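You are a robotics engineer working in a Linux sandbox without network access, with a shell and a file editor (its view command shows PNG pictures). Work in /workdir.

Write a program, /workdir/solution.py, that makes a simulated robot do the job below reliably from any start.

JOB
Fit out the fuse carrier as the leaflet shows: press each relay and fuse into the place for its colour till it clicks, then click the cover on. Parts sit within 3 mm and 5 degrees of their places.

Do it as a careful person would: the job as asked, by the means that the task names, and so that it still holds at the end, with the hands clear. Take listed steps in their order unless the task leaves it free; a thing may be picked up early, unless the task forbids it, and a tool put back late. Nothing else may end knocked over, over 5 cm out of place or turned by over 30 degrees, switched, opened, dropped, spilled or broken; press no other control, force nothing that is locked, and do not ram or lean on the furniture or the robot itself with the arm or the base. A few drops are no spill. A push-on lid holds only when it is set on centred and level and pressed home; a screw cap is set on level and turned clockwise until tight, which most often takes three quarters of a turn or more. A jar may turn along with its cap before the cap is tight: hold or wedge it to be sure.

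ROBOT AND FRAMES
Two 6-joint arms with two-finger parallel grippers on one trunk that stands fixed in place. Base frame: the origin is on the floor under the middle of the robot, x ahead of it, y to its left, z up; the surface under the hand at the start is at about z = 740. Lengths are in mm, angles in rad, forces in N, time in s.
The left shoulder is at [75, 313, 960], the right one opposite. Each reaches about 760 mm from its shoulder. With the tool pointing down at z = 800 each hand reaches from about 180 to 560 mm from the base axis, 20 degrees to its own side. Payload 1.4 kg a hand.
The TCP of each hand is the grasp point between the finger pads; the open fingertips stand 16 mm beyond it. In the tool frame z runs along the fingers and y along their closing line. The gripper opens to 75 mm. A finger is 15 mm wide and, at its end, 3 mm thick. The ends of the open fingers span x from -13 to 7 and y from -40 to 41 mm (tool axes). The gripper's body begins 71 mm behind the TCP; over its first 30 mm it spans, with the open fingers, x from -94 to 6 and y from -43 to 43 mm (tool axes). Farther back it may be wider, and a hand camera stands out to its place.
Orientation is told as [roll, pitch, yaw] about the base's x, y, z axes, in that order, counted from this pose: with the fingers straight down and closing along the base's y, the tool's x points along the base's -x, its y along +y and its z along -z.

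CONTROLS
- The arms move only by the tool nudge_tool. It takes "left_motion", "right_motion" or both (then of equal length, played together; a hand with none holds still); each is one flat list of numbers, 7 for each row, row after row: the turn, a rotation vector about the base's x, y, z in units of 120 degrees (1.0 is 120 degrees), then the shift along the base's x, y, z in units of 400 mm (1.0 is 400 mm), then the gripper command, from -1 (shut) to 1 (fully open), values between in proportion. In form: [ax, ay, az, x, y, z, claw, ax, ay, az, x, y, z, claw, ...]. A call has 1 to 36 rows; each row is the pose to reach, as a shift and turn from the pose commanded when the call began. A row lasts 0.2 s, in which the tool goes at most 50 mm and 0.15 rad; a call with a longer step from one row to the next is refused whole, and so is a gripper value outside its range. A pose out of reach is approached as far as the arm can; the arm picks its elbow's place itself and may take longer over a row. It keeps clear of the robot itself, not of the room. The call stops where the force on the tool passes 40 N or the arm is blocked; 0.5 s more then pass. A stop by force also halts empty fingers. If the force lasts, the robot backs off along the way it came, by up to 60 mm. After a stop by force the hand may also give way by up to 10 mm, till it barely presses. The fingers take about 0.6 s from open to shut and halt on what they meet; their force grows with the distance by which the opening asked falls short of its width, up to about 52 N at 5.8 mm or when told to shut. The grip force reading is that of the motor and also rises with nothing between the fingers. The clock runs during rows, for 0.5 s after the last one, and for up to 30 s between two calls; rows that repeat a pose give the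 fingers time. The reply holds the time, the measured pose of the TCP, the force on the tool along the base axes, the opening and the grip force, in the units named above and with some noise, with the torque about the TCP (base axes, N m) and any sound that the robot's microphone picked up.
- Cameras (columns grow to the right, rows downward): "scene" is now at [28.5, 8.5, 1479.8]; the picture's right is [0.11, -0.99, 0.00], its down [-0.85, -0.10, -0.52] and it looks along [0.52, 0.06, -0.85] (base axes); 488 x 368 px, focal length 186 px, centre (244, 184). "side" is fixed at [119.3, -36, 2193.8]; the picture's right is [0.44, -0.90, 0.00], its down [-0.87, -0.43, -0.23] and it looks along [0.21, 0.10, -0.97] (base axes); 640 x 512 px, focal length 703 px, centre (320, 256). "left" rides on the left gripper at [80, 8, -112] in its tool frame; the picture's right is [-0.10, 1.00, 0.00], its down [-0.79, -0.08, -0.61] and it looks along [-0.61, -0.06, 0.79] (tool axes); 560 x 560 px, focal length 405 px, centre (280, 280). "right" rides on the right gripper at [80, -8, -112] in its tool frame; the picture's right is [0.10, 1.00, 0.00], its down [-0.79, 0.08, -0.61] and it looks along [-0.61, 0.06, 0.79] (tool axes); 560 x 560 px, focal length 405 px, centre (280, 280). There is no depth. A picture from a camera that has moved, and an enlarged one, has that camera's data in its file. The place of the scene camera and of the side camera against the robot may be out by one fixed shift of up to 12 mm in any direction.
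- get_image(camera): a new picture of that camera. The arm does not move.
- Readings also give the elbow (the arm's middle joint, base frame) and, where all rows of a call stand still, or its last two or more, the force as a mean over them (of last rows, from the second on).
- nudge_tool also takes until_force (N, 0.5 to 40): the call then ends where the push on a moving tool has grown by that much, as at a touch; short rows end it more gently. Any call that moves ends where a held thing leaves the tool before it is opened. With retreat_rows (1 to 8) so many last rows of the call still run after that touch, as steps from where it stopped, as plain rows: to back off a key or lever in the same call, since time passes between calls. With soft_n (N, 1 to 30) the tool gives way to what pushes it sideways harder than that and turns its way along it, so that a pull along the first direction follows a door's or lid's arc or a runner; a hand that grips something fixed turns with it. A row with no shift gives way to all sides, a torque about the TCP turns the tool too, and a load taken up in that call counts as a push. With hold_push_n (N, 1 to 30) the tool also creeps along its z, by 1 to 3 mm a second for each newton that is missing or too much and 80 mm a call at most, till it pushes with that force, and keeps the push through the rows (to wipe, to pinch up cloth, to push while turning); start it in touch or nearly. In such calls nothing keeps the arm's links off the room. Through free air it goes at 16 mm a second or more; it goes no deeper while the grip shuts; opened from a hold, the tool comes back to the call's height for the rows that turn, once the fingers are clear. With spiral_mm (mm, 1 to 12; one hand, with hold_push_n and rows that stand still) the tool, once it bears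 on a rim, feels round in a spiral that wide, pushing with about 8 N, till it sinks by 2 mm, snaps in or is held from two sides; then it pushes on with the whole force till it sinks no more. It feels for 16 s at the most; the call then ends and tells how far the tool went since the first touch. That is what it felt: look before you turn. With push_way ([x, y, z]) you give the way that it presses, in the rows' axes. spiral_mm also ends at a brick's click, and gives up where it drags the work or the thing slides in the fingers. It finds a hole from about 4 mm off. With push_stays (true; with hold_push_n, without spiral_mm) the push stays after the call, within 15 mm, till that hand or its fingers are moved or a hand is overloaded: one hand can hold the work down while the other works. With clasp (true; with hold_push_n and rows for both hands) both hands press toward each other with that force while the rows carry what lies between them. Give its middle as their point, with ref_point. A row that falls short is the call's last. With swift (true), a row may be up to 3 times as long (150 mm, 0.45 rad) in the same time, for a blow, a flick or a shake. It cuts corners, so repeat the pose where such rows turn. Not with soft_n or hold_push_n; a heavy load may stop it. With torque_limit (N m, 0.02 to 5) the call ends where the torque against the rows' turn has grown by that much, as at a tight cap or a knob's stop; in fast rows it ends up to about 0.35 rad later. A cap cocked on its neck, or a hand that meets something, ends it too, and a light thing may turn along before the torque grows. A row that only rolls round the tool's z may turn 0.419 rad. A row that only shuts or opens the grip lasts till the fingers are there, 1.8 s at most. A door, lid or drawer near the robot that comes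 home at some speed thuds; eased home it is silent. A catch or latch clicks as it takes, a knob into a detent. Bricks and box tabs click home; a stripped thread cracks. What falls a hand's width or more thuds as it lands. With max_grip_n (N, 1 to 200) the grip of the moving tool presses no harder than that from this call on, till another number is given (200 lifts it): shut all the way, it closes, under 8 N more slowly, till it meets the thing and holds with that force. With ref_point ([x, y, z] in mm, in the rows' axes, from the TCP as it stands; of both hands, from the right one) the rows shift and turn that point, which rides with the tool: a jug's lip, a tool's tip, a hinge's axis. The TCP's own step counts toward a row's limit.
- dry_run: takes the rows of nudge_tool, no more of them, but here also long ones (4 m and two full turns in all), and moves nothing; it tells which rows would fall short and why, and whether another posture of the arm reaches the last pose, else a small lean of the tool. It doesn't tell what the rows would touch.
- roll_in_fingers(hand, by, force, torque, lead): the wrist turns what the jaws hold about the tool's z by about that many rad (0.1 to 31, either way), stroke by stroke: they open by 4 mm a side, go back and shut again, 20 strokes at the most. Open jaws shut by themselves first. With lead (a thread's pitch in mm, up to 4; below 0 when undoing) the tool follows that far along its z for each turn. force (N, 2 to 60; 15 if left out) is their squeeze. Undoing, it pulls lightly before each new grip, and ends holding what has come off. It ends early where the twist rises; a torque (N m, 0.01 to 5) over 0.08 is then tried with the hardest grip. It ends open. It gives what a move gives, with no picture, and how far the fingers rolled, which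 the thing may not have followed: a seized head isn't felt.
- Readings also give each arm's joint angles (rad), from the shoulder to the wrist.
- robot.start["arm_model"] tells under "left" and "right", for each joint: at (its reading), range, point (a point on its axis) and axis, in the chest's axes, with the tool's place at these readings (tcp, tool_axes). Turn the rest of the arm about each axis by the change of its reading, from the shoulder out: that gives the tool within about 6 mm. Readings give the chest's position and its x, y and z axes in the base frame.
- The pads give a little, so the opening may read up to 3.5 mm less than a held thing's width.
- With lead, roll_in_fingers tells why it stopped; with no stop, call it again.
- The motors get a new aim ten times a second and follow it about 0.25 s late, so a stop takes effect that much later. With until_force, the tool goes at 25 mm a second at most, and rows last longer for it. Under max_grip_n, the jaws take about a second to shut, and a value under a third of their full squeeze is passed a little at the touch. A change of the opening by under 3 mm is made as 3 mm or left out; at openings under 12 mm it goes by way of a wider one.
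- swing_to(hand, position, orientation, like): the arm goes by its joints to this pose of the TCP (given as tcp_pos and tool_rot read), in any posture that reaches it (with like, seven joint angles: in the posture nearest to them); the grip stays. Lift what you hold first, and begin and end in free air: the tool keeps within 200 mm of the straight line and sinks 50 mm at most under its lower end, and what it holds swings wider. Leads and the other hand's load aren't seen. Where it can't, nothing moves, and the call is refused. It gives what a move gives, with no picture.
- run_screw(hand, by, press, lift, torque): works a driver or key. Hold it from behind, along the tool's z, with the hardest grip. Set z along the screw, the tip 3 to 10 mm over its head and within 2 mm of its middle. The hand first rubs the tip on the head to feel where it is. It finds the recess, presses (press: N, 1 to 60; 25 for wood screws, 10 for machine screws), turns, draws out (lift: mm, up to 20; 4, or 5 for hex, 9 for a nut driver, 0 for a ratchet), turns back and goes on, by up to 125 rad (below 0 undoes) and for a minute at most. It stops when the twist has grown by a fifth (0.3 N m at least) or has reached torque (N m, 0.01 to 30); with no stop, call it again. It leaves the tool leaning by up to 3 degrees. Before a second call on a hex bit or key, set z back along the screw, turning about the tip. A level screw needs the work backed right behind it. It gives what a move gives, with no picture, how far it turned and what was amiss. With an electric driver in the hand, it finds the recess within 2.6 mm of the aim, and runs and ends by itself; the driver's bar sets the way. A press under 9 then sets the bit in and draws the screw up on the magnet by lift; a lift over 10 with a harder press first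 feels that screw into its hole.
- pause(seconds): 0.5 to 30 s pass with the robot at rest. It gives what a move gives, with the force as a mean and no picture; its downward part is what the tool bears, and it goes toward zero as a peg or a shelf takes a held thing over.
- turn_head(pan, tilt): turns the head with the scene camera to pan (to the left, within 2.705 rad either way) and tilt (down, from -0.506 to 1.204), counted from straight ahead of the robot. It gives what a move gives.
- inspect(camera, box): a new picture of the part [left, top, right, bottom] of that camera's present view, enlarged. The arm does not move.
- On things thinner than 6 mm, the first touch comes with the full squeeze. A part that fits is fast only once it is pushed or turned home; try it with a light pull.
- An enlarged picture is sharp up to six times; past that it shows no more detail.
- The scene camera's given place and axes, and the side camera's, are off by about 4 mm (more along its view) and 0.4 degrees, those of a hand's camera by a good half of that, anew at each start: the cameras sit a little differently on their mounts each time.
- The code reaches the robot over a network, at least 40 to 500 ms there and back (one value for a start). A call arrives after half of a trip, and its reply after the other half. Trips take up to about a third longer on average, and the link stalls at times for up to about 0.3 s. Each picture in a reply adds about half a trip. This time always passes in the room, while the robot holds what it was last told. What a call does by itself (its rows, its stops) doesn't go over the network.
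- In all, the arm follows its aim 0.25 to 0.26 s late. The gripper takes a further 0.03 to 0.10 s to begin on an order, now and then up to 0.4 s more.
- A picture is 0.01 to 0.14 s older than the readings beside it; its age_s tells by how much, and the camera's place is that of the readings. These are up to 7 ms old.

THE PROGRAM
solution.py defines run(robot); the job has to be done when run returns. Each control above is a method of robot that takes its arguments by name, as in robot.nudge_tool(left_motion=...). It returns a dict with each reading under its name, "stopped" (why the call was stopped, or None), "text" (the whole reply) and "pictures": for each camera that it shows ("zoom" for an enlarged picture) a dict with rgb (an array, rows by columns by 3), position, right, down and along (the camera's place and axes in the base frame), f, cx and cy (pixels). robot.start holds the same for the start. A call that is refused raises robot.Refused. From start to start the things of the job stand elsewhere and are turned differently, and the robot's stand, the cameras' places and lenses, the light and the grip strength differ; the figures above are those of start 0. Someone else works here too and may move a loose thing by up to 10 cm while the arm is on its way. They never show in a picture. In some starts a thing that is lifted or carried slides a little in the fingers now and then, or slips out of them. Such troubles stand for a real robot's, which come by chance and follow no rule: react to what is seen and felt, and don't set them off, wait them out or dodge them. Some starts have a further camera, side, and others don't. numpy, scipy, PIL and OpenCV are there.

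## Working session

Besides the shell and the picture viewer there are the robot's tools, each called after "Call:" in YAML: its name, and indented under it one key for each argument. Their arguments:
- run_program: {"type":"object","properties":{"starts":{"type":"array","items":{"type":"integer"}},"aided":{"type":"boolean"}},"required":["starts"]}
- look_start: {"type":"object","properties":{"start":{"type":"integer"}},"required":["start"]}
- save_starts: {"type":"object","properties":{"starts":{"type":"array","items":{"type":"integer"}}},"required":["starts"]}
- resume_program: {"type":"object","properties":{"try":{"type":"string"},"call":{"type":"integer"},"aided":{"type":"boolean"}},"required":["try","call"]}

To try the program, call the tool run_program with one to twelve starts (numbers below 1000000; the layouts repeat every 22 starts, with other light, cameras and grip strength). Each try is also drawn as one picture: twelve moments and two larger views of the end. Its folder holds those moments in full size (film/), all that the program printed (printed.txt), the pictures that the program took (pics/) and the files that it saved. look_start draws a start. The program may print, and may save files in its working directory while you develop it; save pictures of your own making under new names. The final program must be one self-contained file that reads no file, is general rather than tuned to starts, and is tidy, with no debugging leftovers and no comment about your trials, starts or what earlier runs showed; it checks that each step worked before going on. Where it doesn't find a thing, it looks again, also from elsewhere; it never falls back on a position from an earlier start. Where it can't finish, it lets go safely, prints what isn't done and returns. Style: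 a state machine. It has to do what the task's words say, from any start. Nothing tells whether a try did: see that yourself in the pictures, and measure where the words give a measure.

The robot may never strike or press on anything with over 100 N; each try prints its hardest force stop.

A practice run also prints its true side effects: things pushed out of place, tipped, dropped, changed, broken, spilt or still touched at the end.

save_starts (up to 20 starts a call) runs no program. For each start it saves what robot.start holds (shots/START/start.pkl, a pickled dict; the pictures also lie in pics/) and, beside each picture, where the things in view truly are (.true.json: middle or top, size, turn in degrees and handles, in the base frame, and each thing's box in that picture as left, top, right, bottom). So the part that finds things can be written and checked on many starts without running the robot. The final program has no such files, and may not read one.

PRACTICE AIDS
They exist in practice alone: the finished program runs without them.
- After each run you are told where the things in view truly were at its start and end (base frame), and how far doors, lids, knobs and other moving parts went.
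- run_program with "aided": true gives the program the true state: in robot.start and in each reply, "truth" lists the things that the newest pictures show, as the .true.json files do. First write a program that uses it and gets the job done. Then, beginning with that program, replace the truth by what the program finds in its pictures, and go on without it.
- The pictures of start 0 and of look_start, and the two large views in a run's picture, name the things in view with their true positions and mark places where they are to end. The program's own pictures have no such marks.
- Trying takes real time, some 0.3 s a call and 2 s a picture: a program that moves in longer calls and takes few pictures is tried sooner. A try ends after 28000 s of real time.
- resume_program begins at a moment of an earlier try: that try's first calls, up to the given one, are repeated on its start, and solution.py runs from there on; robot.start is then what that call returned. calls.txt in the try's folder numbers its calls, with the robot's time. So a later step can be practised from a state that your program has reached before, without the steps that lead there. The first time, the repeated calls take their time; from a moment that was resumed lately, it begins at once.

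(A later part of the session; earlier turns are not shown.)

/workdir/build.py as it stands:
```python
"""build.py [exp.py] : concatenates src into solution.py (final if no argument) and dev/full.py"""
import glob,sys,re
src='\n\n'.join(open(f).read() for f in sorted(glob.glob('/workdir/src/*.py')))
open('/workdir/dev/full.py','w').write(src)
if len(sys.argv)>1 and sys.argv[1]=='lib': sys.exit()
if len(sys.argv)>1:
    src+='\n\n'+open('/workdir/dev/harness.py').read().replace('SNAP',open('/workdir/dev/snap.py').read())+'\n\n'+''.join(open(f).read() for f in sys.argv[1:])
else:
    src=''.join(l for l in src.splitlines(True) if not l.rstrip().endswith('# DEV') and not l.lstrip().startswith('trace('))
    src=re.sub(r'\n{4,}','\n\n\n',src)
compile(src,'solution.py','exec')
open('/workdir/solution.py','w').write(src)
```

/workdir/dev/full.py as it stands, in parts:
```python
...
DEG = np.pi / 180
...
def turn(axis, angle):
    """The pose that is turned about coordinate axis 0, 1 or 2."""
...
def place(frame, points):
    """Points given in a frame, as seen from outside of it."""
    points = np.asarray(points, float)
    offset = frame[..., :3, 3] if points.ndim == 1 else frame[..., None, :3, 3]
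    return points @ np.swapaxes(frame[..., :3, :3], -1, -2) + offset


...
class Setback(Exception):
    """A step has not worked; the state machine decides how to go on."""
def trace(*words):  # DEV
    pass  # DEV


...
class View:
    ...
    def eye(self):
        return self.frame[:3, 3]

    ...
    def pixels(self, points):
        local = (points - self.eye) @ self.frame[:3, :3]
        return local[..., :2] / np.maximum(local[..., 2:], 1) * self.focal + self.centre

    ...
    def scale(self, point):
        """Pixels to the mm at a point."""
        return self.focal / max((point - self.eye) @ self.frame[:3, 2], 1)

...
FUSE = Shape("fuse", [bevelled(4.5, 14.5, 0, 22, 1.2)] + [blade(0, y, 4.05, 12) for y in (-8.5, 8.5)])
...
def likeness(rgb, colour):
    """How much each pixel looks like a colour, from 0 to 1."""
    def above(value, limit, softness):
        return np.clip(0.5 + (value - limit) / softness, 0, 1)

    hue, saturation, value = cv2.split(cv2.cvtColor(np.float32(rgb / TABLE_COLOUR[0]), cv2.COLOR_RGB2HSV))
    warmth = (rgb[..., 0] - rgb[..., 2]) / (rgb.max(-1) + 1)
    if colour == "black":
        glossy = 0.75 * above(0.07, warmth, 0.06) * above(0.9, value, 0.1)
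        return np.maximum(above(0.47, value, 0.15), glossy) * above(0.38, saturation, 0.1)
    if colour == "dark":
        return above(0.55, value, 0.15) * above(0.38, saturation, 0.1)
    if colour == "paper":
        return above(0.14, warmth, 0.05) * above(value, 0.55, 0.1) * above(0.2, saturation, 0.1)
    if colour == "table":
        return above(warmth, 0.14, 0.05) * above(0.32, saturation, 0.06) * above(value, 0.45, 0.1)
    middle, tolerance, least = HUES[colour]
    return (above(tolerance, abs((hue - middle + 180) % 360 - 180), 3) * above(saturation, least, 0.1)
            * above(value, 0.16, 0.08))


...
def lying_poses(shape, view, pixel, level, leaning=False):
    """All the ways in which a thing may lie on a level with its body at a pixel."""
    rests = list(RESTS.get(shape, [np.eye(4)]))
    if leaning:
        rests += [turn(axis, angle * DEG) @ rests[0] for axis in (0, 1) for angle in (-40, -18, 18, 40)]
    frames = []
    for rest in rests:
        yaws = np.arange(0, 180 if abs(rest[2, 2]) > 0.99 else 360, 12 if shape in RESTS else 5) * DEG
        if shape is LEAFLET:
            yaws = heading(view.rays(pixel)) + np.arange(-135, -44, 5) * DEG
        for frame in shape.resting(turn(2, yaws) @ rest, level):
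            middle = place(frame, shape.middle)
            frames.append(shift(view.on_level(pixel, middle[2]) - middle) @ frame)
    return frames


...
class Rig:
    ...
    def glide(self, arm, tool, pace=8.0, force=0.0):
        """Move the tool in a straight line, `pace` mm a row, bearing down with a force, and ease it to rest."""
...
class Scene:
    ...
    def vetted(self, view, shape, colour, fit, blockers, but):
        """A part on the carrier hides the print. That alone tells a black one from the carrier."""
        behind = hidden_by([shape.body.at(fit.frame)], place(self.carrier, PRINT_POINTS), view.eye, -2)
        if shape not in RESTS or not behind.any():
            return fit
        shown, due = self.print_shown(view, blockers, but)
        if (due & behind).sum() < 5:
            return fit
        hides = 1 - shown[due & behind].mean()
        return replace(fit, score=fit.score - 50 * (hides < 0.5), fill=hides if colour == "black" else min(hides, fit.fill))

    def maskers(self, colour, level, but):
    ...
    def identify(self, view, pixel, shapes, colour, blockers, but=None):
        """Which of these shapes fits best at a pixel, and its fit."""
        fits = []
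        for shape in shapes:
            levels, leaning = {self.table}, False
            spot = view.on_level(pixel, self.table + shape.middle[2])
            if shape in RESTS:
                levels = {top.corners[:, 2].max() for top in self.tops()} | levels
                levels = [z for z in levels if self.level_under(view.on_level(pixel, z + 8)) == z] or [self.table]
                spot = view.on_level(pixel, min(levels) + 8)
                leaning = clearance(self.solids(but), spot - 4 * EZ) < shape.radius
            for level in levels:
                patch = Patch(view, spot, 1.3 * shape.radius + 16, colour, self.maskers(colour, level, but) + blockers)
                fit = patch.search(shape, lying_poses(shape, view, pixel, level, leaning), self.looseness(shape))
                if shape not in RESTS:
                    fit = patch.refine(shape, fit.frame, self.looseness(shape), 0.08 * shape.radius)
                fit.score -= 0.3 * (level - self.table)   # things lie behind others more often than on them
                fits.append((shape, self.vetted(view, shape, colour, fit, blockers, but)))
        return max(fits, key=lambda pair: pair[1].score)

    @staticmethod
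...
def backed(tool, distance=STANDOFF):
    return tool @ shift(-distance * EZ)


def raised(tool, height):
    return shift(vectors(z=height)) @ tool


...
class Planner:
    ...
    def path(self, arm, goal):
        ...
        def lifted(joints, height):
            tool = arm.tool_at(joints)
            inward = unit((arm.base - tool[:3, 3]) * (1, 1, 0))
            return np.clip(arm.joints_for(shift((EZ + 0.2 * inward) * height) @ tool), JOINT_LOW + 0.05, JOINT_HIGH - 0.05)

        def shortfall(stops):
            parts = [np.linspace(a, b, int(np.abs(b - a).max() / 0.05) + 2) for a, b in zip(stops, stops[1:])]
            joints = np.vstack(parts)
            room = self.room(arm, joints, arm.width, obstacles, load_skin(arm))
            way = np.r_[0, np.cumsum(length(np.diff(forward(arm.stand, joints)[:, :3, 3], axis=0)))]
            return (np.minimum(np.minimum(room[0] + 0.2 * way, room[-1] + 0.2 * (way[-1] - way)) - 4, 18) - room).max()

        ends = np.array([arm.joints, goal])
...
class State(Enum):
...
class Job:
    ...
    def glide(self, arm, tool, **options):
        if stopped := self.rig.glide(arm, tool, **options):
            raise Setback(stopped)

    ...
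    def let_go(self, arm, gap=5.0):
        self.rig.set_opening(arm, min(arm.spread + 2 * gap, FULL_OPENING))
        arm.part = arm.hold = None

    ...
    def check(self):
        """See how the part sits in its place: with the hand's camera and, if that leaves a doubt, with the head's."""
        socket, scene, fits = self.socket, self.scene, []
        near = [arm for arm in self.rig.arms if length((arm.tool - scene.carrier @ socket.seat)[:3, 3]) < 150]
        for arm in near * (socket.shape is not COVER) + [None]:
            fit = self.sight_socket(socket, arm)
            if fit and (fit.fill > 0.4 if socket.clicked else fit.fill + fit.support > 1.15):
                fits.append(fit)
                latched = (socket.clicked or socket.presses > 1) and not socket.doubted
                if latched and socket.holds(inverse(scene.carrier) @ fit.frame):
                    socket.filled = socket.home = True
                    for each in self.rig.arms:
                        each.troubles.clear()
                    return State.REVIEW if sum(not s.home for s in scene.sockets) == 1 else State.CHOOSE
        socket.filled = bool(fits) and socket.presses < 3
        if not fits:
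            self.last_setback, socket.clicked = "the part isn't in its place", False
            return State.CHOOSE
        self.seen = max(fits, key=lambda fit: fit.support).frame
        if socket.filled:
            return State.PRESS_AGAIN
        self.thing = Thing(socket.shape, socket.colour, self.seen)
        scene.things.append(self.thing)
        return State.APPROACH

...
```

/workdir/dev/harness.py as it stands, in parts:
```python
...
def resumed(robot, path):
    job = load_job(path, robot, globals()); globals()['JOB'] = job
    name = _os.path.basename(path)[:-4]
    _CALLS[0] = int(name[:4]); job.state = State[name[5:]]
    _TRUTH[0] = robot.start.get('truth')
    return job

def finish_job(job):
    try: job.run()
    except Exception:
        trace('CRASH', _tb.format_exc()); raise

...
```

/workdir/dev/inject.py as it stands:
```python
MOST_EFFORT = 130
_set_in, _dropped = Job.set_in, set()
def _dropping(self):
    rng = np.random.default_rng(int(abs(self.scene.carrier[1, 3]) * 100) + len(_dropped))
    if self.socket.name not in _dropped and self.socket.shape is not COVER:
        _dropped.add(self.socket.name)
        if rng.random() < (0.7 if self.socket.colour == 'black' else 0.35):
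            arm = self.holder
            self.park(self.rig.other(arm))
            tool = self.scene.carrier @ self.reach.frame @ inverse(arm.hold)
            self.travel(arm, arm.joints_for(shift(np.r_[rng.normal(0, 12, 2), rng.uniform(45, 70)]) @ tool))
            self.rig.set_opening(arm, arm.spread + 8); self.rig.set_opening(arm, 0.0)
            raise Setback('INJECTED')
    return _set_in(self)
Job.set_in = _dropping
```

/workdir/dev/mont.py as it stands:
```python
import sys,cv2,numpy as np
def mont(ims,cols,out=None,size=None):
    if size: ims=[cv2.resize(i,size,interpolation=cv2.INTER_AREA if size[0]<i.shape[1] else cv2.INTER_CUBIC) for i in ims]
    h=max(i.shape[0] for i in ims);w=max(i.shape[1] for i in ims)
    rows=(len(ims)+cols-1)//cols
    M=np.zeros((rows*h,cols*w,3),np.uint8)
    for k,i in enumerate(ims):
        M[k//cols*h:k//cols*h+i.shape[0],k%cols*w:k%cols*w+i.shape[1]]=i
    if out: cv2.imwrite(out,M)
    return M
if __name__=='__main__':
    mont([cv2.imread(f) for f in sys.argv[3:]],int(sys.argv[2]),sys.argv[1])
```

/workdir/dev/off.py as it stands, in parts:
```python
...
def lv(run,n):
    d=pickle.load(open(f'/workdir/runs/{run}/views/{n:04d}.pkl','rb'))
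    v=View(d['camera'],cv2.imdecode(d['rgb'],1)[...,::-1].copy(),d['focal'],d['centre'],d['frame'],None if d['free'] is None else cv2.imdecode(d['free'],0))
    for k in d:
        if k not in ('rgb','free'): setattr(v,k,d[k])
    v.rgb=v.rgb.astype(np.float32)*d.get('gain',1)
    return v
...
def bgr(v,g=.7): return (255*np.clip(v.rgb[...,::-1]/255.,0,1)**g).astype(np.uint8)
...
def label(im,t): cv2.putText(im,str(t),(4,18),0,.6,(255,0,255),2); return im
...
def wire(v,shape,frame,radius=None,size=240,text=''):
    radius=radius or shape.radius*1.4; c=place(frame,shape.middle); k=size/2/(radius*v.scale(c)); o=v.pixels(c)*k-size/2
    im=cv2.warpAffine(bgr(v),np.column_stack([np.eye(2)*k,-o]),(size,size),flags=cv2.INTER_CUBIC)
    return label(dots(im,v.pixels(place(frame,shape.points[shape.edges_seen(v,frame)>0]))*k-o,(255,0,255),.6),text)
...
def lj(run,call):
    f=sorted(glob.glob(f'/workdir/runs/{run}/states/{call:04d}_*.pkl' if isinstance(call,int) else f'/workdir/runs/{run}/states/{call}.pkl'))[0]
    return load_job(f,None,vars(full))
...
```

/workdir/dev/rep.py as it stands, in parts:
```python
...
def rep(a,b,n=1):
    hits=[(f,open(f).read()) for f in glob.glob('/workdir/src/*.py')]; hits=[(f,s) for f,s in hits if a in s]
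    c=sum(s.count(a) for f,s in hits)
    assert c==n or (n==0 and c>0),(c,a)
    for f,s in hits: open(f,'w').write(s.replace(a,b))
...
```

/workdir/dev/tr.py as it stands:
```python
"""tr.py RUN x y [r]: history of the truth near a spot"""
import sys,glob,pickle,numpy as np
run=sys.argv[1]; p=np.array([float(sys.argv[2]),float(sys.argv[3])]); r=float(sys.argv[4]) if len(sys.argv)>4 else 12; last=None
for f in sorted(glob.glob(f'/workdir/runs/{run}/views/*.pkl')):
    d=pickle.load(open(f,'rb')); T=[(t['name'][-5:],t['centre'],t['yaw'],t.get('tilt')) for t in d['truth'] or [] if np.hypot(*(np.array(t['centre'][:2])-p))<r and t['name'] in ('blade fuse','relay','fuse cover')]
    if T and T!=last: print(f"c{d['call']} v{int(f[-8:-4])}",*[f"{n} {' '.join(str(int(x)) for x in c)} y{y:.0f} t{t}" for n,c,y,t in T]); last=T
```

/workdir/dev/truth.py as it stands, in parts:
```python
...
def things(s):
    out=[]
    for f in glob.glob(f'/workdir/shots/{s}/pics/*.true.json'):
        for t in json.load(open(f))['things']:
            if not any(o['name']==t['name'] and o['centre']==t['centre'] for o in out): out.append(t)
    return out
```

```bash
cd /workdir/dev && cat rep.py res.py && cat > e1.py <<'E'
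from rep import *
rep('''        return replace(fit, score=fit.score - 50 * (hides < 0.5), fill=hides if colour == "black" else min(hides, fit.fill))
''','''        if colour == "black":
            fit = replace(fit, score=fit.score + 30 * hides, fill=1.0)
        return replace(fit, score=fit.score - 65 * (hides < 0.5), fill=min(hides, fit.fill))
''')
rep('''        tool = arm.tool
        self.glide(arm, raised(backed(tool, 5), 30))
        if (arm.tool - tool)[2, 3] < 10:
            self.glide(arm, tool)
            self.let_go(arm)
            raise Setback("the thing doesn't come up")
        return State.DECIDE
''','''        tool = arm.tool
        for pull in (0.0, 15.0, 25.0):
            self.glide(arm, raised(backed(tool, 5), 30), force=-pull)
            trace("  lifted", pull, (arm.tool - tool)[:3, 3], arm.force)
            if (arm.tool - tool)[2, 3] > 10:
                return State.DECIDE
        self.glide(arm, tool)
        self.let_go(arm)
        self.scene.things.append(thing)
        raise Setback("the thing doesn't come up")
''')
rep('''        socket.filled = bool(fits) and socket.presses < 3
''','''        socket.filled = bool(fits) and (socket.filled or socket.clicked) and socket.presses < 3
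''')
E
python e1.py; ls ../runs/033_start23/states | grep -E "^099"
```

```text
import glob
def rep(a,b,n=1):
    hits=[(f,open(f).read()) for f in glob.glob('/workdir/src/*.py')]; hits=[(f,s) for f,s in hits if a in s]
    c=sum(s.count(a) for f,s in hits)
    assert c==n or (n==0 and c>0),(c,a)
    for f,s in hits: open(f,'w').write(s.replace(a,b))
def redef(name,new):
    """replace a whole def/class (by its header text) with new text"""
    hits=[]
    for f in glob.glob('/workdir/src/*.py'):
        L=open(f).read().split('\n')
        hits+=[(f,L,i) for i,l in enumerate(L) if l.lstrip().startswith(name)]
    assert len(hits)==1,(name,len(hits))
    f,L,i=hits[0]; ind=len(L[i])-len(L[i].lstrip()); j=i+1
    while j<len(L) and (not L[j].strip() or len(L[j])-len(L[j].lstrip())>ind): j+=1
    while not L[j-1].strip(): j-=1
    if not new.strip():
        while not L[i-1].strip(): i-=1
    open(f,'w').write('\n'.join(L[:i]+(new.strip('\n').split('\n') if new.strip() else [])+L[j:]))
def run(robot):
    job = resumed(robot, '/workdir/runs/026_start3/states/0235_APPROACH.pkl')
    job.scene.dismissed.clear(); job.state = State.CHOOSE
    globals()['MOST_STATES'] = 9
    finish_job(job)
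0993_APPROACH.pkl
0996_GRASP.pkl
```

```bash
cd /workdir && cat dev/harness.py | head -70; cat > dev/res.py <<'E'
def run(robot):
    job = resumed(robot, '/workdir/runs/033_start23/states/0993_APPROACH.pkl')
    globals()['MOST_STATES'] = 9
    finish_job(job)
E
python build.py dev/res.py
```

```text
import pickle as _pk, time as _time, os as _os
np.set_printoptions(precision=2, suppress=True, linewidth=250)
_LOG = open('log.txt', 'w'); _N = [0]; _T0 = _time.time(); _CALLS = [0]; _TRUTH = [None]
_os.makedirs('views', exist_ok=True)
def trace(*w):
    if w and isinstance(w[0], str) and w[0] == 'view':
        v, rig = w[1:]; _N[0] += 1; v.n = _N[0]
        d = dict(v.__dict__); d['rgb'] = cv2.imencode('.png', np.clip(v.rgb[..., ::-1]*.8, 0, 255).round().astype(np.uint8), [cv2.IMWRITE_PNG_COMPRESSION, 1])[1]
        if v.free is not None: d['free'] = cv2.imencode('.png', v.free)[1]
        d['arms'] = {a.name: dict(joints=a.joints, drift=a.drift, tool=a.tool, width=a.width, hold=a.hold, mount=a.mount) for a in rig.arms}
        d['gain'] = 1.25; d['truth'] = _TRUTH[0]; d['call'] = _CALLS[0]
        _pk.dump(d, open(f'views/{_N[0]:04d}.pkl', 'wb')); return
    s = ' '.join(f'{x:.2f}' if isinstance(x, (float, np.floating)) else ' '.join(str(x).split()) if isinstance(x, np.ndarray) else str(x) for x in w)
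    print(f'c{_CALLS[0]} v{_N[0]} {_time.time()-_T0:.0f}s {s}', file=_LOG, flush=True)
_call = Rig.call
def _logged(self, control, **k):
    _CALLS[0] += 1
    r = _call(self, control, **k)
    _TRUTH[0] = r.get('truth', _TRUTH[0])
    x = [l for l in r['text'].split('\n') if not l.startswith(('left_', 'right_', 't:', 'chest', 'head', 'right joints', 'left joints', 'stopped in', 'stops so far'))]
    if x and control not in ('inspect', 'get_image'): trace('  TEXT', ' | '.join(x)[:300])
    return r
Rig.call = _logged

import traceback as _tb, gzip as _gz, types as _ty
_os.makedirs('states', exist_ok=True)
_MOVES = open('moves.pkl', 'wb')
_send = Rig.send
def _sent(self, arm, aims, **k):
    q0, a0, parts = arm.joints, arm.aim, None
    r = _send(self, arm, aims, **k)
    _pk.dump(dict(call=_CALLS[0], arm=arm.name, q0=q0, aim0=a0, aims=np.array(aims), q1=arm.joints, stopped=r, parts=parts, force=arm.force, torque=arm.torque, width=arm.width, opening=arm.opening, t=self.reply['t'], goal=getattr(arm, 'goal', None)), _MOVES); _MOVES.flush()
    arm.goal = None
    return r
Rig.send = _sent
_follow = Rig.follow
def _followed(self, arm, path, *a, **k):
    arm.goal = np.atleast_2d(path)[-1]
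    return _follow(self, arm, path, *a, **k)
Rig.follow = _followed
SNAP
_trace = trace
def trace(*w):
    if w and isinstance(w[0], str) and w[0] == 'STATE' and JOB.calibrated:
        save_job(f'states/{_CALLS[0]:04d}_{w[1]}.pkl', JOB, globals())
        w += (f't={JOB.rig.reply["t"]:.0f}',)
    if w and isinstance(w[0], str) and w[0] == 'SETBACK' and not isinstance(w[1], Setback): _trace('CRASH', _tb.format_exc())
    _trace(*w)

def resumed(robot, path):
    job = load_job(path, robot, globals()); globals()['JOB'] = job
    name = _os.path.basename(path)[:-4]
    _CALLS[0] = int(name[:4]); job.state = State[name[5:]]
    _TRUTH[0] = robot.start.get('truth')
    return job

def finish_job(job):
    try: job.run()
    except Exception:
        trace('CRASH', _tb.format_exc()); raise

def run(robot):
    job = Job(robot); globals()['JOB'] = job
    finish_job(job)
```

Call:
resume_program:
  try: "033_start23"
  call: 993
  aided: true

```text
start 23: the program ran to its end; ended at 3519 s after 1054 calls; force stops 6, the hardest at 41 N; side effects: none; picture: runs/034_start23/film.png
truly, at the start (base frame, mm): blade fuse middle [392.0, 106.0, 744.0], turned 13.0 degrees; blade fuse middle [228.0, 147.0, 744.0], turned 1.0 degrees; blade fuse middle [622.0, 140.0, 744.0], turned 83.0 degrees; blade fuse middle [493.0, 127.0, 749.0], turned 94.0 degrees; blade fuse middle [604.0, 347.0, 744.0], turned 148.0 degrees; blade fuse middle [582.0, 221.0, 744.0], turned 167.0 degrees; blade fuse middle [378.0, 378.0, 744.0], turned 175.0 degrees; blade fuse middle [382.0, 29.0, 744.0], turned 162.0 degrees; relay middle [636.0, -53.0, 752.0], turned 152.0 degrees; relay middle [321.0, -326.0, 752.0], turned 86.0 degrees; relay middle [288.0, -185.0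, 752.0], turned -61.0 degrees; relay middle [418.0, -341.0, 752.0], turned 54.0 degrees; fuse cover middle [652.0, -286.0, 773.0], turned -1.0 degrees; relay rack middle [476.0, -337.0, 750.0], turned -86.0 degrees; fuse rack middle [472.0, 235.0, 750.0], turned -86.0 degrees
truly, at the end (base frame, mm): blade fuse middle [483.0, 63.0, 785.0], turned 94.0 degrees; blade fuse middle [485.0, 35.0, 785.0], turned 94.0 degrees; blade fuse middle [487.0, 7.0, 785.0], turned -86.0 degrees; blade fuse middle [282.0, 51.0, 744.0], turned 137.0 degrees; blade fuse middle [604.0, 347.0, 744.0], turned 148.0 degrees; blade fuse middle [582.0, 221.0, 744.0], turned 167.0 degrees; blade fuse middle [488.0, -18.0, 791.0], turned 94.0 degrees; blade fuse middle [382.0, 29.0, 744.0], turned 162.0 degrees; relay middle [545.0, -59.0, 789.0], turned -86.0 degrees; relay middle [541.0, -3.0, 789.0], turned 94.0 degrees; relay middle [537.0, 52.0, 789.0], turned 94.0 degrees; relay middle [548.0, -115.0, 789.0], turned 94.0 degrees; fuse cover middle [652.0, -286.0, 773.0], turned -1.0 degrees
Not done: F4, F5, F6, F7, F8, cover. Last trouble: the thing doesn't come up.
```

```bash
cd /workdir && dev/lg 034_start23 | grep -v settle | head -24; cd dev; cat > y3.py <<'E'
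from off import *
ims=[]
c=np.array([488,-18,785.])
for run,n in [('033_start23',189),('033_start23',190),('033_start23',200),('033_start23',228)]:
    v=lv(run,n)
    radius=30; size=360; k=size/2/(radius*v.scale(c)); o=v.pixels(c)*k-size/2
    im=cv2.warpAffine(bgr(v),np.column_stack([np.eye(2)*k,-o]),(size,size),flags=cv2.INTER_CUBIC)
    ims.append(label(im,f'{n} {v.camera} {v.scale(c):.1f}'))
cv2.imwrite('/tmp/a.png',mont(ims,4))
E
python y3.py
```

```text
c993 v0 869s STATE APPROACH F4 t=1630
c993 v0 869s   reach left orange [487.7 -21.33 799.9 ] 21.00 [-30.]
c996 v1 874s   seen 0.74 0.93 1.00 [-5.5 2.88 -0.11 -0.02 -2.88 -0.05] 36.43
c996 v1 874s STATE GRASP F4 t=1638
c1001 v1 877s   at grasp [-0.78 -1.39 -0.21 -0.07 -0.24 0.15] [-1. 2.5 0.3] 0.31
c1003 v1 880s   lifted 0.00 [-1.39 -0.87 2.56] [ 4.9 0.4 -12.3]
c1004 v1 882s   lifted 15.00 [ 1.19 -0.66 7.18] [ 5. -0.6 -27.2]
c1005 v1 884s   lifted 25.00 [ 2.89 -0.92 10.23] [ 7.5 -2.5 -36.7]
c1005 v1 884s STATE DECIDE F4 t=1657
c1006 v2 885s   hold left 8.10 0.61 0.84 0.62 [ 0.1 -0.05 3.09 0.13 -0. -0.03]
c1006 v2 885s   held [0] [-30.23] [0.79] [-0.03 -0.72 10.19] 0.67
c1006 v2 885s STATE SET_IN F4 t=1657
c1010 v3 889s   hold left 8.10 0.72 0.90 0.59 [-0.9 -0.09 -0.19 0.23 0. -0.03]
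c1015 v4 896s   landed 6.11 [-4.29 2.84 5.89] [-2.1 4.2 1.3]
c1017 v5 898s   hold left 8.10 0.72 0.90 0.59 [-0.28 -0.08 0.25 0.19 0. -0. ]
c1022 v6 905s   landed 6.14 [-4.03 2.74 5.86] [-2.6 4.2 1.8]
c1024 v7 907s   hold left 8.10 0.75 0.90 0.60 [-0.13 -0.08 0.29 0.15 0. 0.04]
c1029 v8 915s   landed 6.14 [-5.27 2.85 5.86] [-1.6 2.8 3.8]
c1031 v9 917s   hold left 8.10 0.75 0.90 0.60 [-0.11 -0.01 0.25 0.02 0. 0.01]
c1036 v10 924s   landed 6.11 [-2.04 2.39 5.89] [-1.7 4.3 0.6]
c1038 v11 926s   hold left 8.10 0.75 0.90 0.60 [-0.09 -0.05 0.22 0.08 0. 0.03]
c1043 v12 933s   landed 6.52 [-6.03 2.85 5.48] [-2.9 2.9 2.4]
c1045 v13 936s   hold left 8.10 0.76 0.90 0.61 [-0.13 -0.1 0.02 0.24 -0. -0.02]
c1050 v14 942s   landed 6.53 [-0.32 2.43 5.47] [-1.9 3.5 -0.9]
```

View /tmp/a.png

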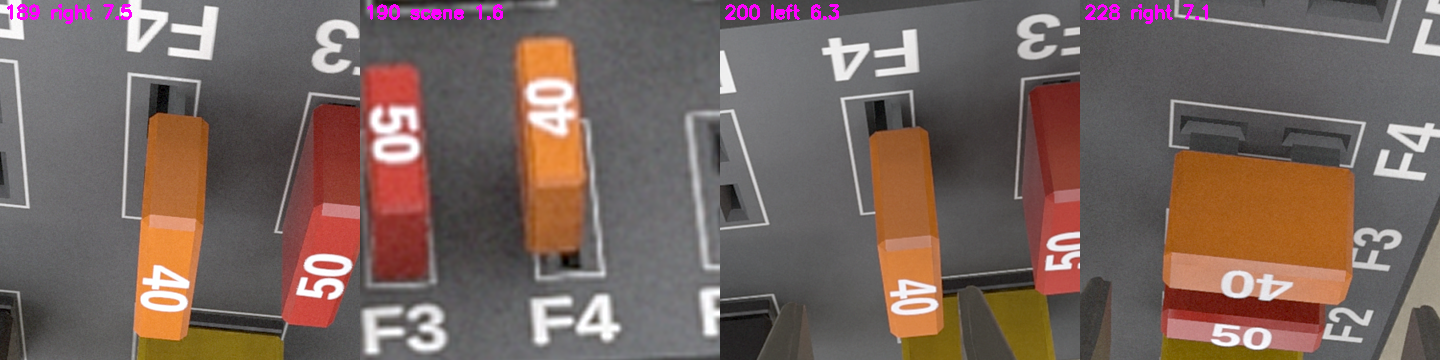

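```bash
cd /workdir/dev && cat > e1.py <<'E'
from rep import *
rep('for pull in (0.0, 15.0, 25.0):','for pull in (0.0, 15.0):')
rep('''            if (arm.tool - tool)[2, 3] > 10:
                return State.DECIDE''','''            if (arm.tool - tool)[2, 3] > 12:
                return State.DECIDE''')
E
python e1.py; awk '{c=substr($1,2)+0} c>=1035 && c<=1430' ../runs/033_start24/log.txt | grep -E "STATE|SETBACK|orange|examined|seen" | grep -v -E "RECOVER|CHOOSE" | cut -c1-130 | head -60
```

```text
c1040 v206 1086s STATE DECIDE F7 t=1472
c1041 v207 1086s STATE SET_IN F7 t=1472
c1045 v207 1090s SETBACK INJECTED
c1046 v207 1091s STATE CHECK F7 t=1480
c1064 v212 1101s   no fuse orange [493.54 116.21 794.35] 18.61 0.55 0.91 1.00
c1064 v212 1102s STATE SEARCH F7 t=1488
c1070 v214 1108s   no fuse orange [486.91 114.77 802.85] 13.69 0.52 0.81 0.87
c1073 v215 1113s   no fuse orange [485.78 113.96 802.85] 10.11 0.62 0.89 0.52
c1079 v217 1118s   no fuse orange [523.44 123.01 787.39] -5.42 0.46 0.14 0.62
c1117 v227 1153s   no fuse orange [489.93 111.39 795.02] 23.37 0.47 0.88 0.96
c1136 v232 1172s SETBACK no orange fuse is to be seen
c1136 v232 1172s STATE CHECK F7 t=1620
c1152 v235 1180s   no fuse orange [496.22 116.34 794.35] 18.11 0.64 0.95 0.83
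c1152 v235 1181s STATE SEARCH F7 t=1626
c1158 v237 1189s   no fuse orange [485.85 113.29 802.85] 15.73 0.56 0.85 1.00
c1161 v238 1194s   no fuse orange [494.73 111.85 794.35] 4.48 0.51 0.76 0.36
c1167 v240 1201s   no fuse orange [522.13 120.26 786.8 ] -0.41 0.53 0.26 0.50
c1175 v242 1209s   found fuse orange [484.83 127.92 787.8 ] 46.76 0.70 0.95 0.51
c1175 v242 1209s STATE APPROACH F7 t=1680
c1175 v242 1210s   reach left orange [484.83 127.92 787.8 ] 0.00 [88.76]
c1180 v243 1217s   examined 13.30 0.62 0.96 0.38
c1180 v243 1217s   seen 0.62 0.96 0.38 [ -6.56 -36.16 -3.3 11.22 -58.12 87.83] 39.48
c1180 v243 1218s   reach left orange [486.55 103.88 791.98] 0.00 [88.62]
c1183 v244 1221s   examined 23.96 0.35 0.87 0.96
c1184 v245 1222s   no fuse orange [488.64 106.12 791.8 ] 20.52 0.40 0.90 1.00
c1184 v245 1222s SETBACK the thing isn't where it was
c1199 v247 1232s   no fuse orange [493.51 115.89 794.35] 16.61 0.61 0.91 0.88
c1199 v247 1232s STATE SEARCH F7 t=1704
c1229 v255 1263s   no fuse orange [495.43 108.07 795.11] 2.81 0.44 0.84 0.36
c1254 v262 1291s   no fuse orange [487.17 114.28 802.85] 19.54 0.65 0.83 0.97
c1254 v262 1292s   no fuse orange [487.19 114.28 802.85] 18.33 0.64 0.83 0.97
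c1257 v263 1295s   no fuse orange [490.31 115.06 802.85] 16.39 0.52 0.80 1.00
c1263 v265 1305s   no fuse orange [486.03 117.99 792.74] 16.69 0.33 0.85 1.00
c1272 v267 1315s SETBACK no orange fuse is to be seen
c1272 v267 1315s STATE CHECK F7 t=1850
c1288 v270 1325s   no fuse orange [493.59 116.12 794.35] 18.03 0.54 0.91 1.00
c1288 v270 1325s STATE SEARCH F7 t=1855
c1318 v278 1359s   no fuse orange [490.72 108.05 792.26] 23.46 0.46 0.91 0.99
c1334 v282 1379s   found fuse orange [487.18 111.7 795.06] 18.23 0.51 0.80 0.43
c1334 v282 1379s STATE APPROACH F7 t=1948
c1334 v282 1379s   reach left orange [487.18 111.7 795.06] 15.00 [-22.5]
c1337 v283 1384s   examined 34.66 0.39 0.93 0.77
c1338 v284 1387s   no fuse orange [493.92 111.35 802.85] 64.70 0.48 0.92 0.86
c1338 v284 1387s SETBACK the thing isn't where it was
c1355 v286 1398s   no fuse orange [493.35 115.95 794.35] 16.54 0.53 0.91 1.00
c1355 v286 1399s STATE APPROACH F8 t=1964
c1358 v287 1402s   examined 98.37 0.90 0.98 1.00
c1358 v287 1402s   seen 0.90 0.98 1.00 [-1.02 1.73 0.22 0.04 -0.95 -0.19] -0.10
c1358 v287 1402s STATE GRASP F8 t=1971
c1362 v287 1406s STATE DECIDE F8 t=1978
c1363 v288 1406s STATE PUT_DOWN F8 t=1978
c1369 v288 1417s STATE APPROACH F8 t=1993
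c1374 v289 1423s   examined 82.09 0.89 0.97 1.00
c1374 v289 1423s   seen 0.89 0.97 1.00 [ 0.61 0.36 -0.19 -0.12 0.13 -0.2 ] -0.22
c1374 v289 1423s STATE GRASP F8 t=2006
c1378 v289 1427s STATE DECIDE F8 t=2013
c1379 v290 1429s STATE HAND_OVER F8 t=2013
c1396 v293 1453s STATE DECIDE F8 t=2044
c1397 v294 1454s STATE SET_IN F8 t=2044
c1406 v296 1465s STATE PRESS F8 t=2057
```

```bash
cd /workdir/dev && python tr.py 033_start24 490 112 16 | head; cat > y3.py <<'E'
from off import *
ims=[]
c=np.array([490,112,795.])
for run,n in [('033_start24',k) for k in (212,214,227,237,244,262,278,283)]:
    v=lv(run,n)
    radius=36; size=300; k=size/2/(radius*v.scale(c)); o=v.pixels(c)*k-size/2
    im=cv2.warpAffine(bgr(v),np.column_stack([np.eye(2)*k,-o]),(size,size),flags=cv2.INTER_CUBIC)
    ims.append(label(im,f'{n} {v.camera} {v.scale(c):.1f}'))
cv2.imwrite('/tmp/a.png',mont(ims,4))
E
python y3.py
```

```text
c1047 v208  fuse 475 113 800 y-88 t41
```

View /tmp/a.png

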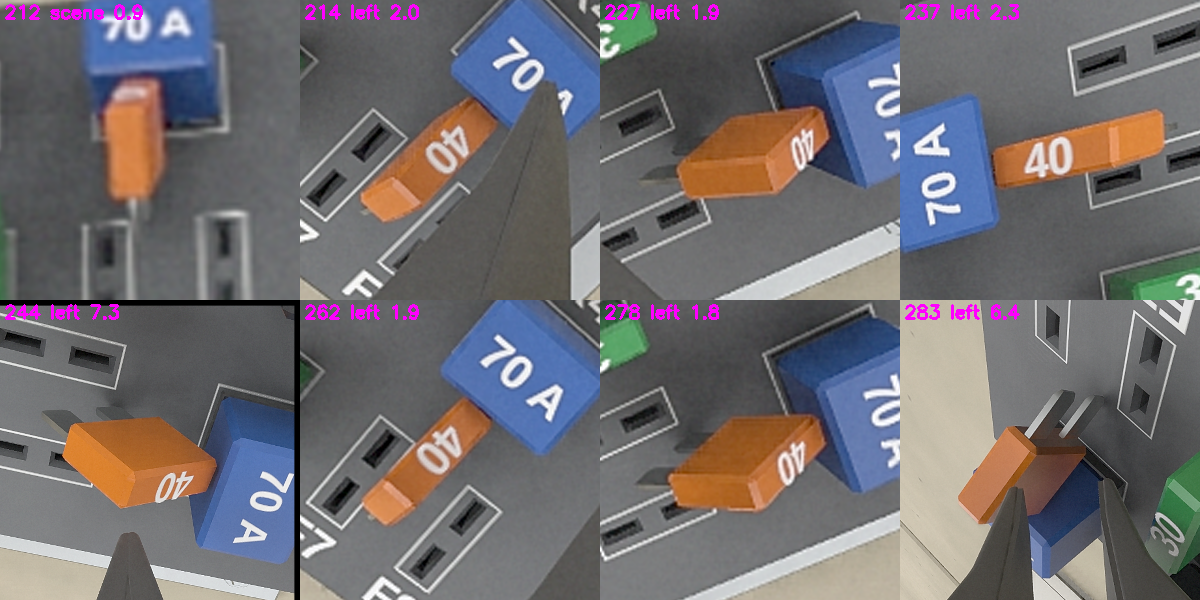

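```bash
cd /workdir/dev && cat x4.py; cat > e1.py <<'E'
from rep import *
rep('''        rests += [turn(axis, angle * DEG) @ rests[0] for axis in (0, 1) for angle in (-40, -18, 18, 40)]
''','''        rests += [rests[0] @ turn(2, angle * DEG) for angle in (-45, -18, 18, 45)]
        rests += [turn(axis, angle * DEG) for axis in (0, 1) for angle in (22, 47, 71, 109, 133, 158)]
''')
E
python e1.py; cd ..; python build.py lib; cd dev; cat > y3.py <<'E'
from off import *
ims=[]
c=np.array([480,112,802.]); run='033_start24'
job=lj(run,'1064_SEARCH'); sc=job.scene
for n in (212,214,227,237,244,262,278,283):
    v=lv(run,n); t=time.time()
    sh,f=sc.identify(v,v.pixels(c),[FUSE],'orange',[])
    print(n,place(f.frame,FUSE.middle),f.frame[:3,2],np.array([f.score,f.support,f.fill,f.shown]),time.time()-t)
    ims.append(wire(v,FUSE,f.frame,30,300,n))
cv2.imwrite('/tmp/a.png',mont(ims,4))
E
python y3.py
```

```text
"""rediscover everything in the first survey after the leaflet and compare with the truth"""
from off import *
import os
seen=set()
for d in sorted(glob.glob('/workdir/runs/02[4-9]*')+glob.glob('/workdir/runs/03*'))[::-1][int(sys.argv[1])::2]:
    run=os.path.basename(d); st=d.split('start')[1]
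    L=[l.split() for l in open(d+'/log.txt') if 'STATE APPROACH' in l or 'STATE SEARCH' in l]
    if st in seen or not L or L[0][5]!='K1': continue
    w=L[0]; v=lv(run,int(w[1][1:])); job=lj(run,f'{int(w[0][1:]):04d}_{w[4]}'); sc=job.scene; seen.add(st)
    sc.things=[t for t in sc.things if t.shape not in RESTS]; sc.dismissed=[]; t=time.time(); sc.discover(v,job.blockers('scene')); sc.update(v,job.blockers('scene'))
    T=[x for x in v.truth if ('fuse' in x['name'] or 'relay' in x['name']) and not any(k in x['name'] for k in ('rack','carrier','cover'))]
    out=[]; used=set()
    for th in sc.things:
        if th.shape in RESTS:
            x=min(T,key=lambda x:length(np.array(x['centre'])-th.middle)); e=length(np.array(x['centre'])-th.middle); used.add(x['name'])
            if e>25 or th.shape.name not in x['name']: out.append((th.colour,th.shape.name,x['name'],round(e),round(th.support,2)))
    print(st,len(T),'%.0fs'%(time.time()-t),out,'missed',[x['name'] for x in T if x['name'] not in used],flush=True)
212 [485.26 114.08 803.25] [0.76 0.02 0.65] [23.74  0.65  0.95  1.  ] 1.3004167079925537
214 [487.73 114.89 804.83] [0.72 0.03 0.69] [24.54  0.66  0.86  0.93] 1.2334504127502441
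227 [485.83 115.78 806.57] [0.66 0.04 0.75] [48.3   0.74  0.95  1.  ] 1.249854326248169
237 [487.2  113.21 805.85] [0.72 0.04 0.69] [23.78  0.68  0.85  1.  ] 1.2005815505981445
244 [486.58 114.03 805.42] [0.66 0.05 0.75] [55.31  0.82  0.94  1.  ] 1.2440364360809326
262 [487.46 114.34 804.34] [0.73 0.03 0.69] [22.31  0.7   0.84  0.93] 1.206578016281128
278 [485.9  115.34 806.07] [0.66 0.04 0.75] [53.2   0.76  0.92  1.  ] 1.2911710739135742
283 [495.65 108.19 803.53] [-0.04  0.01  1.  ] [45.44  0.47  0.93  0.89] 0.5628085136413574
```

```bash
cd /workdir/dev && cat > e1.py <<'E'
from rep import *
rep('''                fit.score -= 0.3 * (level - self.table)   # things lie behind others more often than on them
                fits.append((shape, self.vetted(view, shape, colour, fit, blockers, but)))
        return max(fits, key=lambda pair: pair[1].score)
''','''                fit = self.vetted(view, shape, colour, fit, blockers, but)
                fits[fit.score - 0.3 * level] = shape, fit   # things lie behind others more often than on them
        return fits[max(fits)]
''')
rep('''        """Which of these shapes fits best at a pixel, and its fit."""
        fits = []''','''        """Which of these shapes fits best at a pixel, and its fit."""
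        fits = {}''')
rep("score=fit.score + 30 * hides","score=fit.score + 20 * hides")
rep("fit.score - 65 * (hides","fit.score - 60 * (hides")
E
python e1.py; cd ..; python build.py lib; cd dev; (python x4.py 0 > /tmp/x40.txt 2>&1 &) ; python x4.py 1 > /tmp/x41.txt 2>&1; sleep 20; cat /tmp/x40.txt /tmp/x41.txt | cut -c1-200
```

```text
24 12 7s [] missed []
22 12 9s [('blue', 'fuse', 'relay', 25, np.float64(0.59))] missed []
5 12 12s [('yellow', 'relay', 'blade fuse', 31, np.float64(0.72))] missed []
27 12 14s [('yellow', 'relay', 'blade fuse', 32, np.float64(0.71))] missed []
36 12 16s [] missed []
28 12 9s [('blue', 'fuse', 'relay', 11, np.float64(0.64))] missed []
25 12 12s [] missed []
2 12 8s [] missed []
19 12 8s [] missed []
17 12 14s [] missed []
15 12 12s [] missed []
7 12 13s [] missed []
13 12 12s [] missed []
11 12 16s [('blue', 'fuse', 'relay', 27, np.float64(0.67))] missed []
3 12 11s [] missed []
23 12 12s [('blue', 'fuse', 'relay', 14, np.float64(0.7))] missed []
8 12 12s [] missed []
31 12 6s [] missed []
27 12 13s [('yellow', 'relay', 'blade fuse', 32, np.float64(0.72))] missed []
21 12 9s [] missed []
20 12 11s [] missed []
18 12 10s [] missed []
16 12 16s [] missed []
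4 12 12s [] missed []
12 12 11s [] missed []
2 12 8s [] missed []
0 12 13s [] missed []
6 12 13s [('blue', 'fuse', 'relay', 10, np.float64(0.65))] missed []
10 12 15s [] missed []
```

```bash
cd /workdir && rm -rf runs/02[5-7]*/views runs/02[5-7]*/pics && python build.py dev/inject.py
```

```text
(no output)
```

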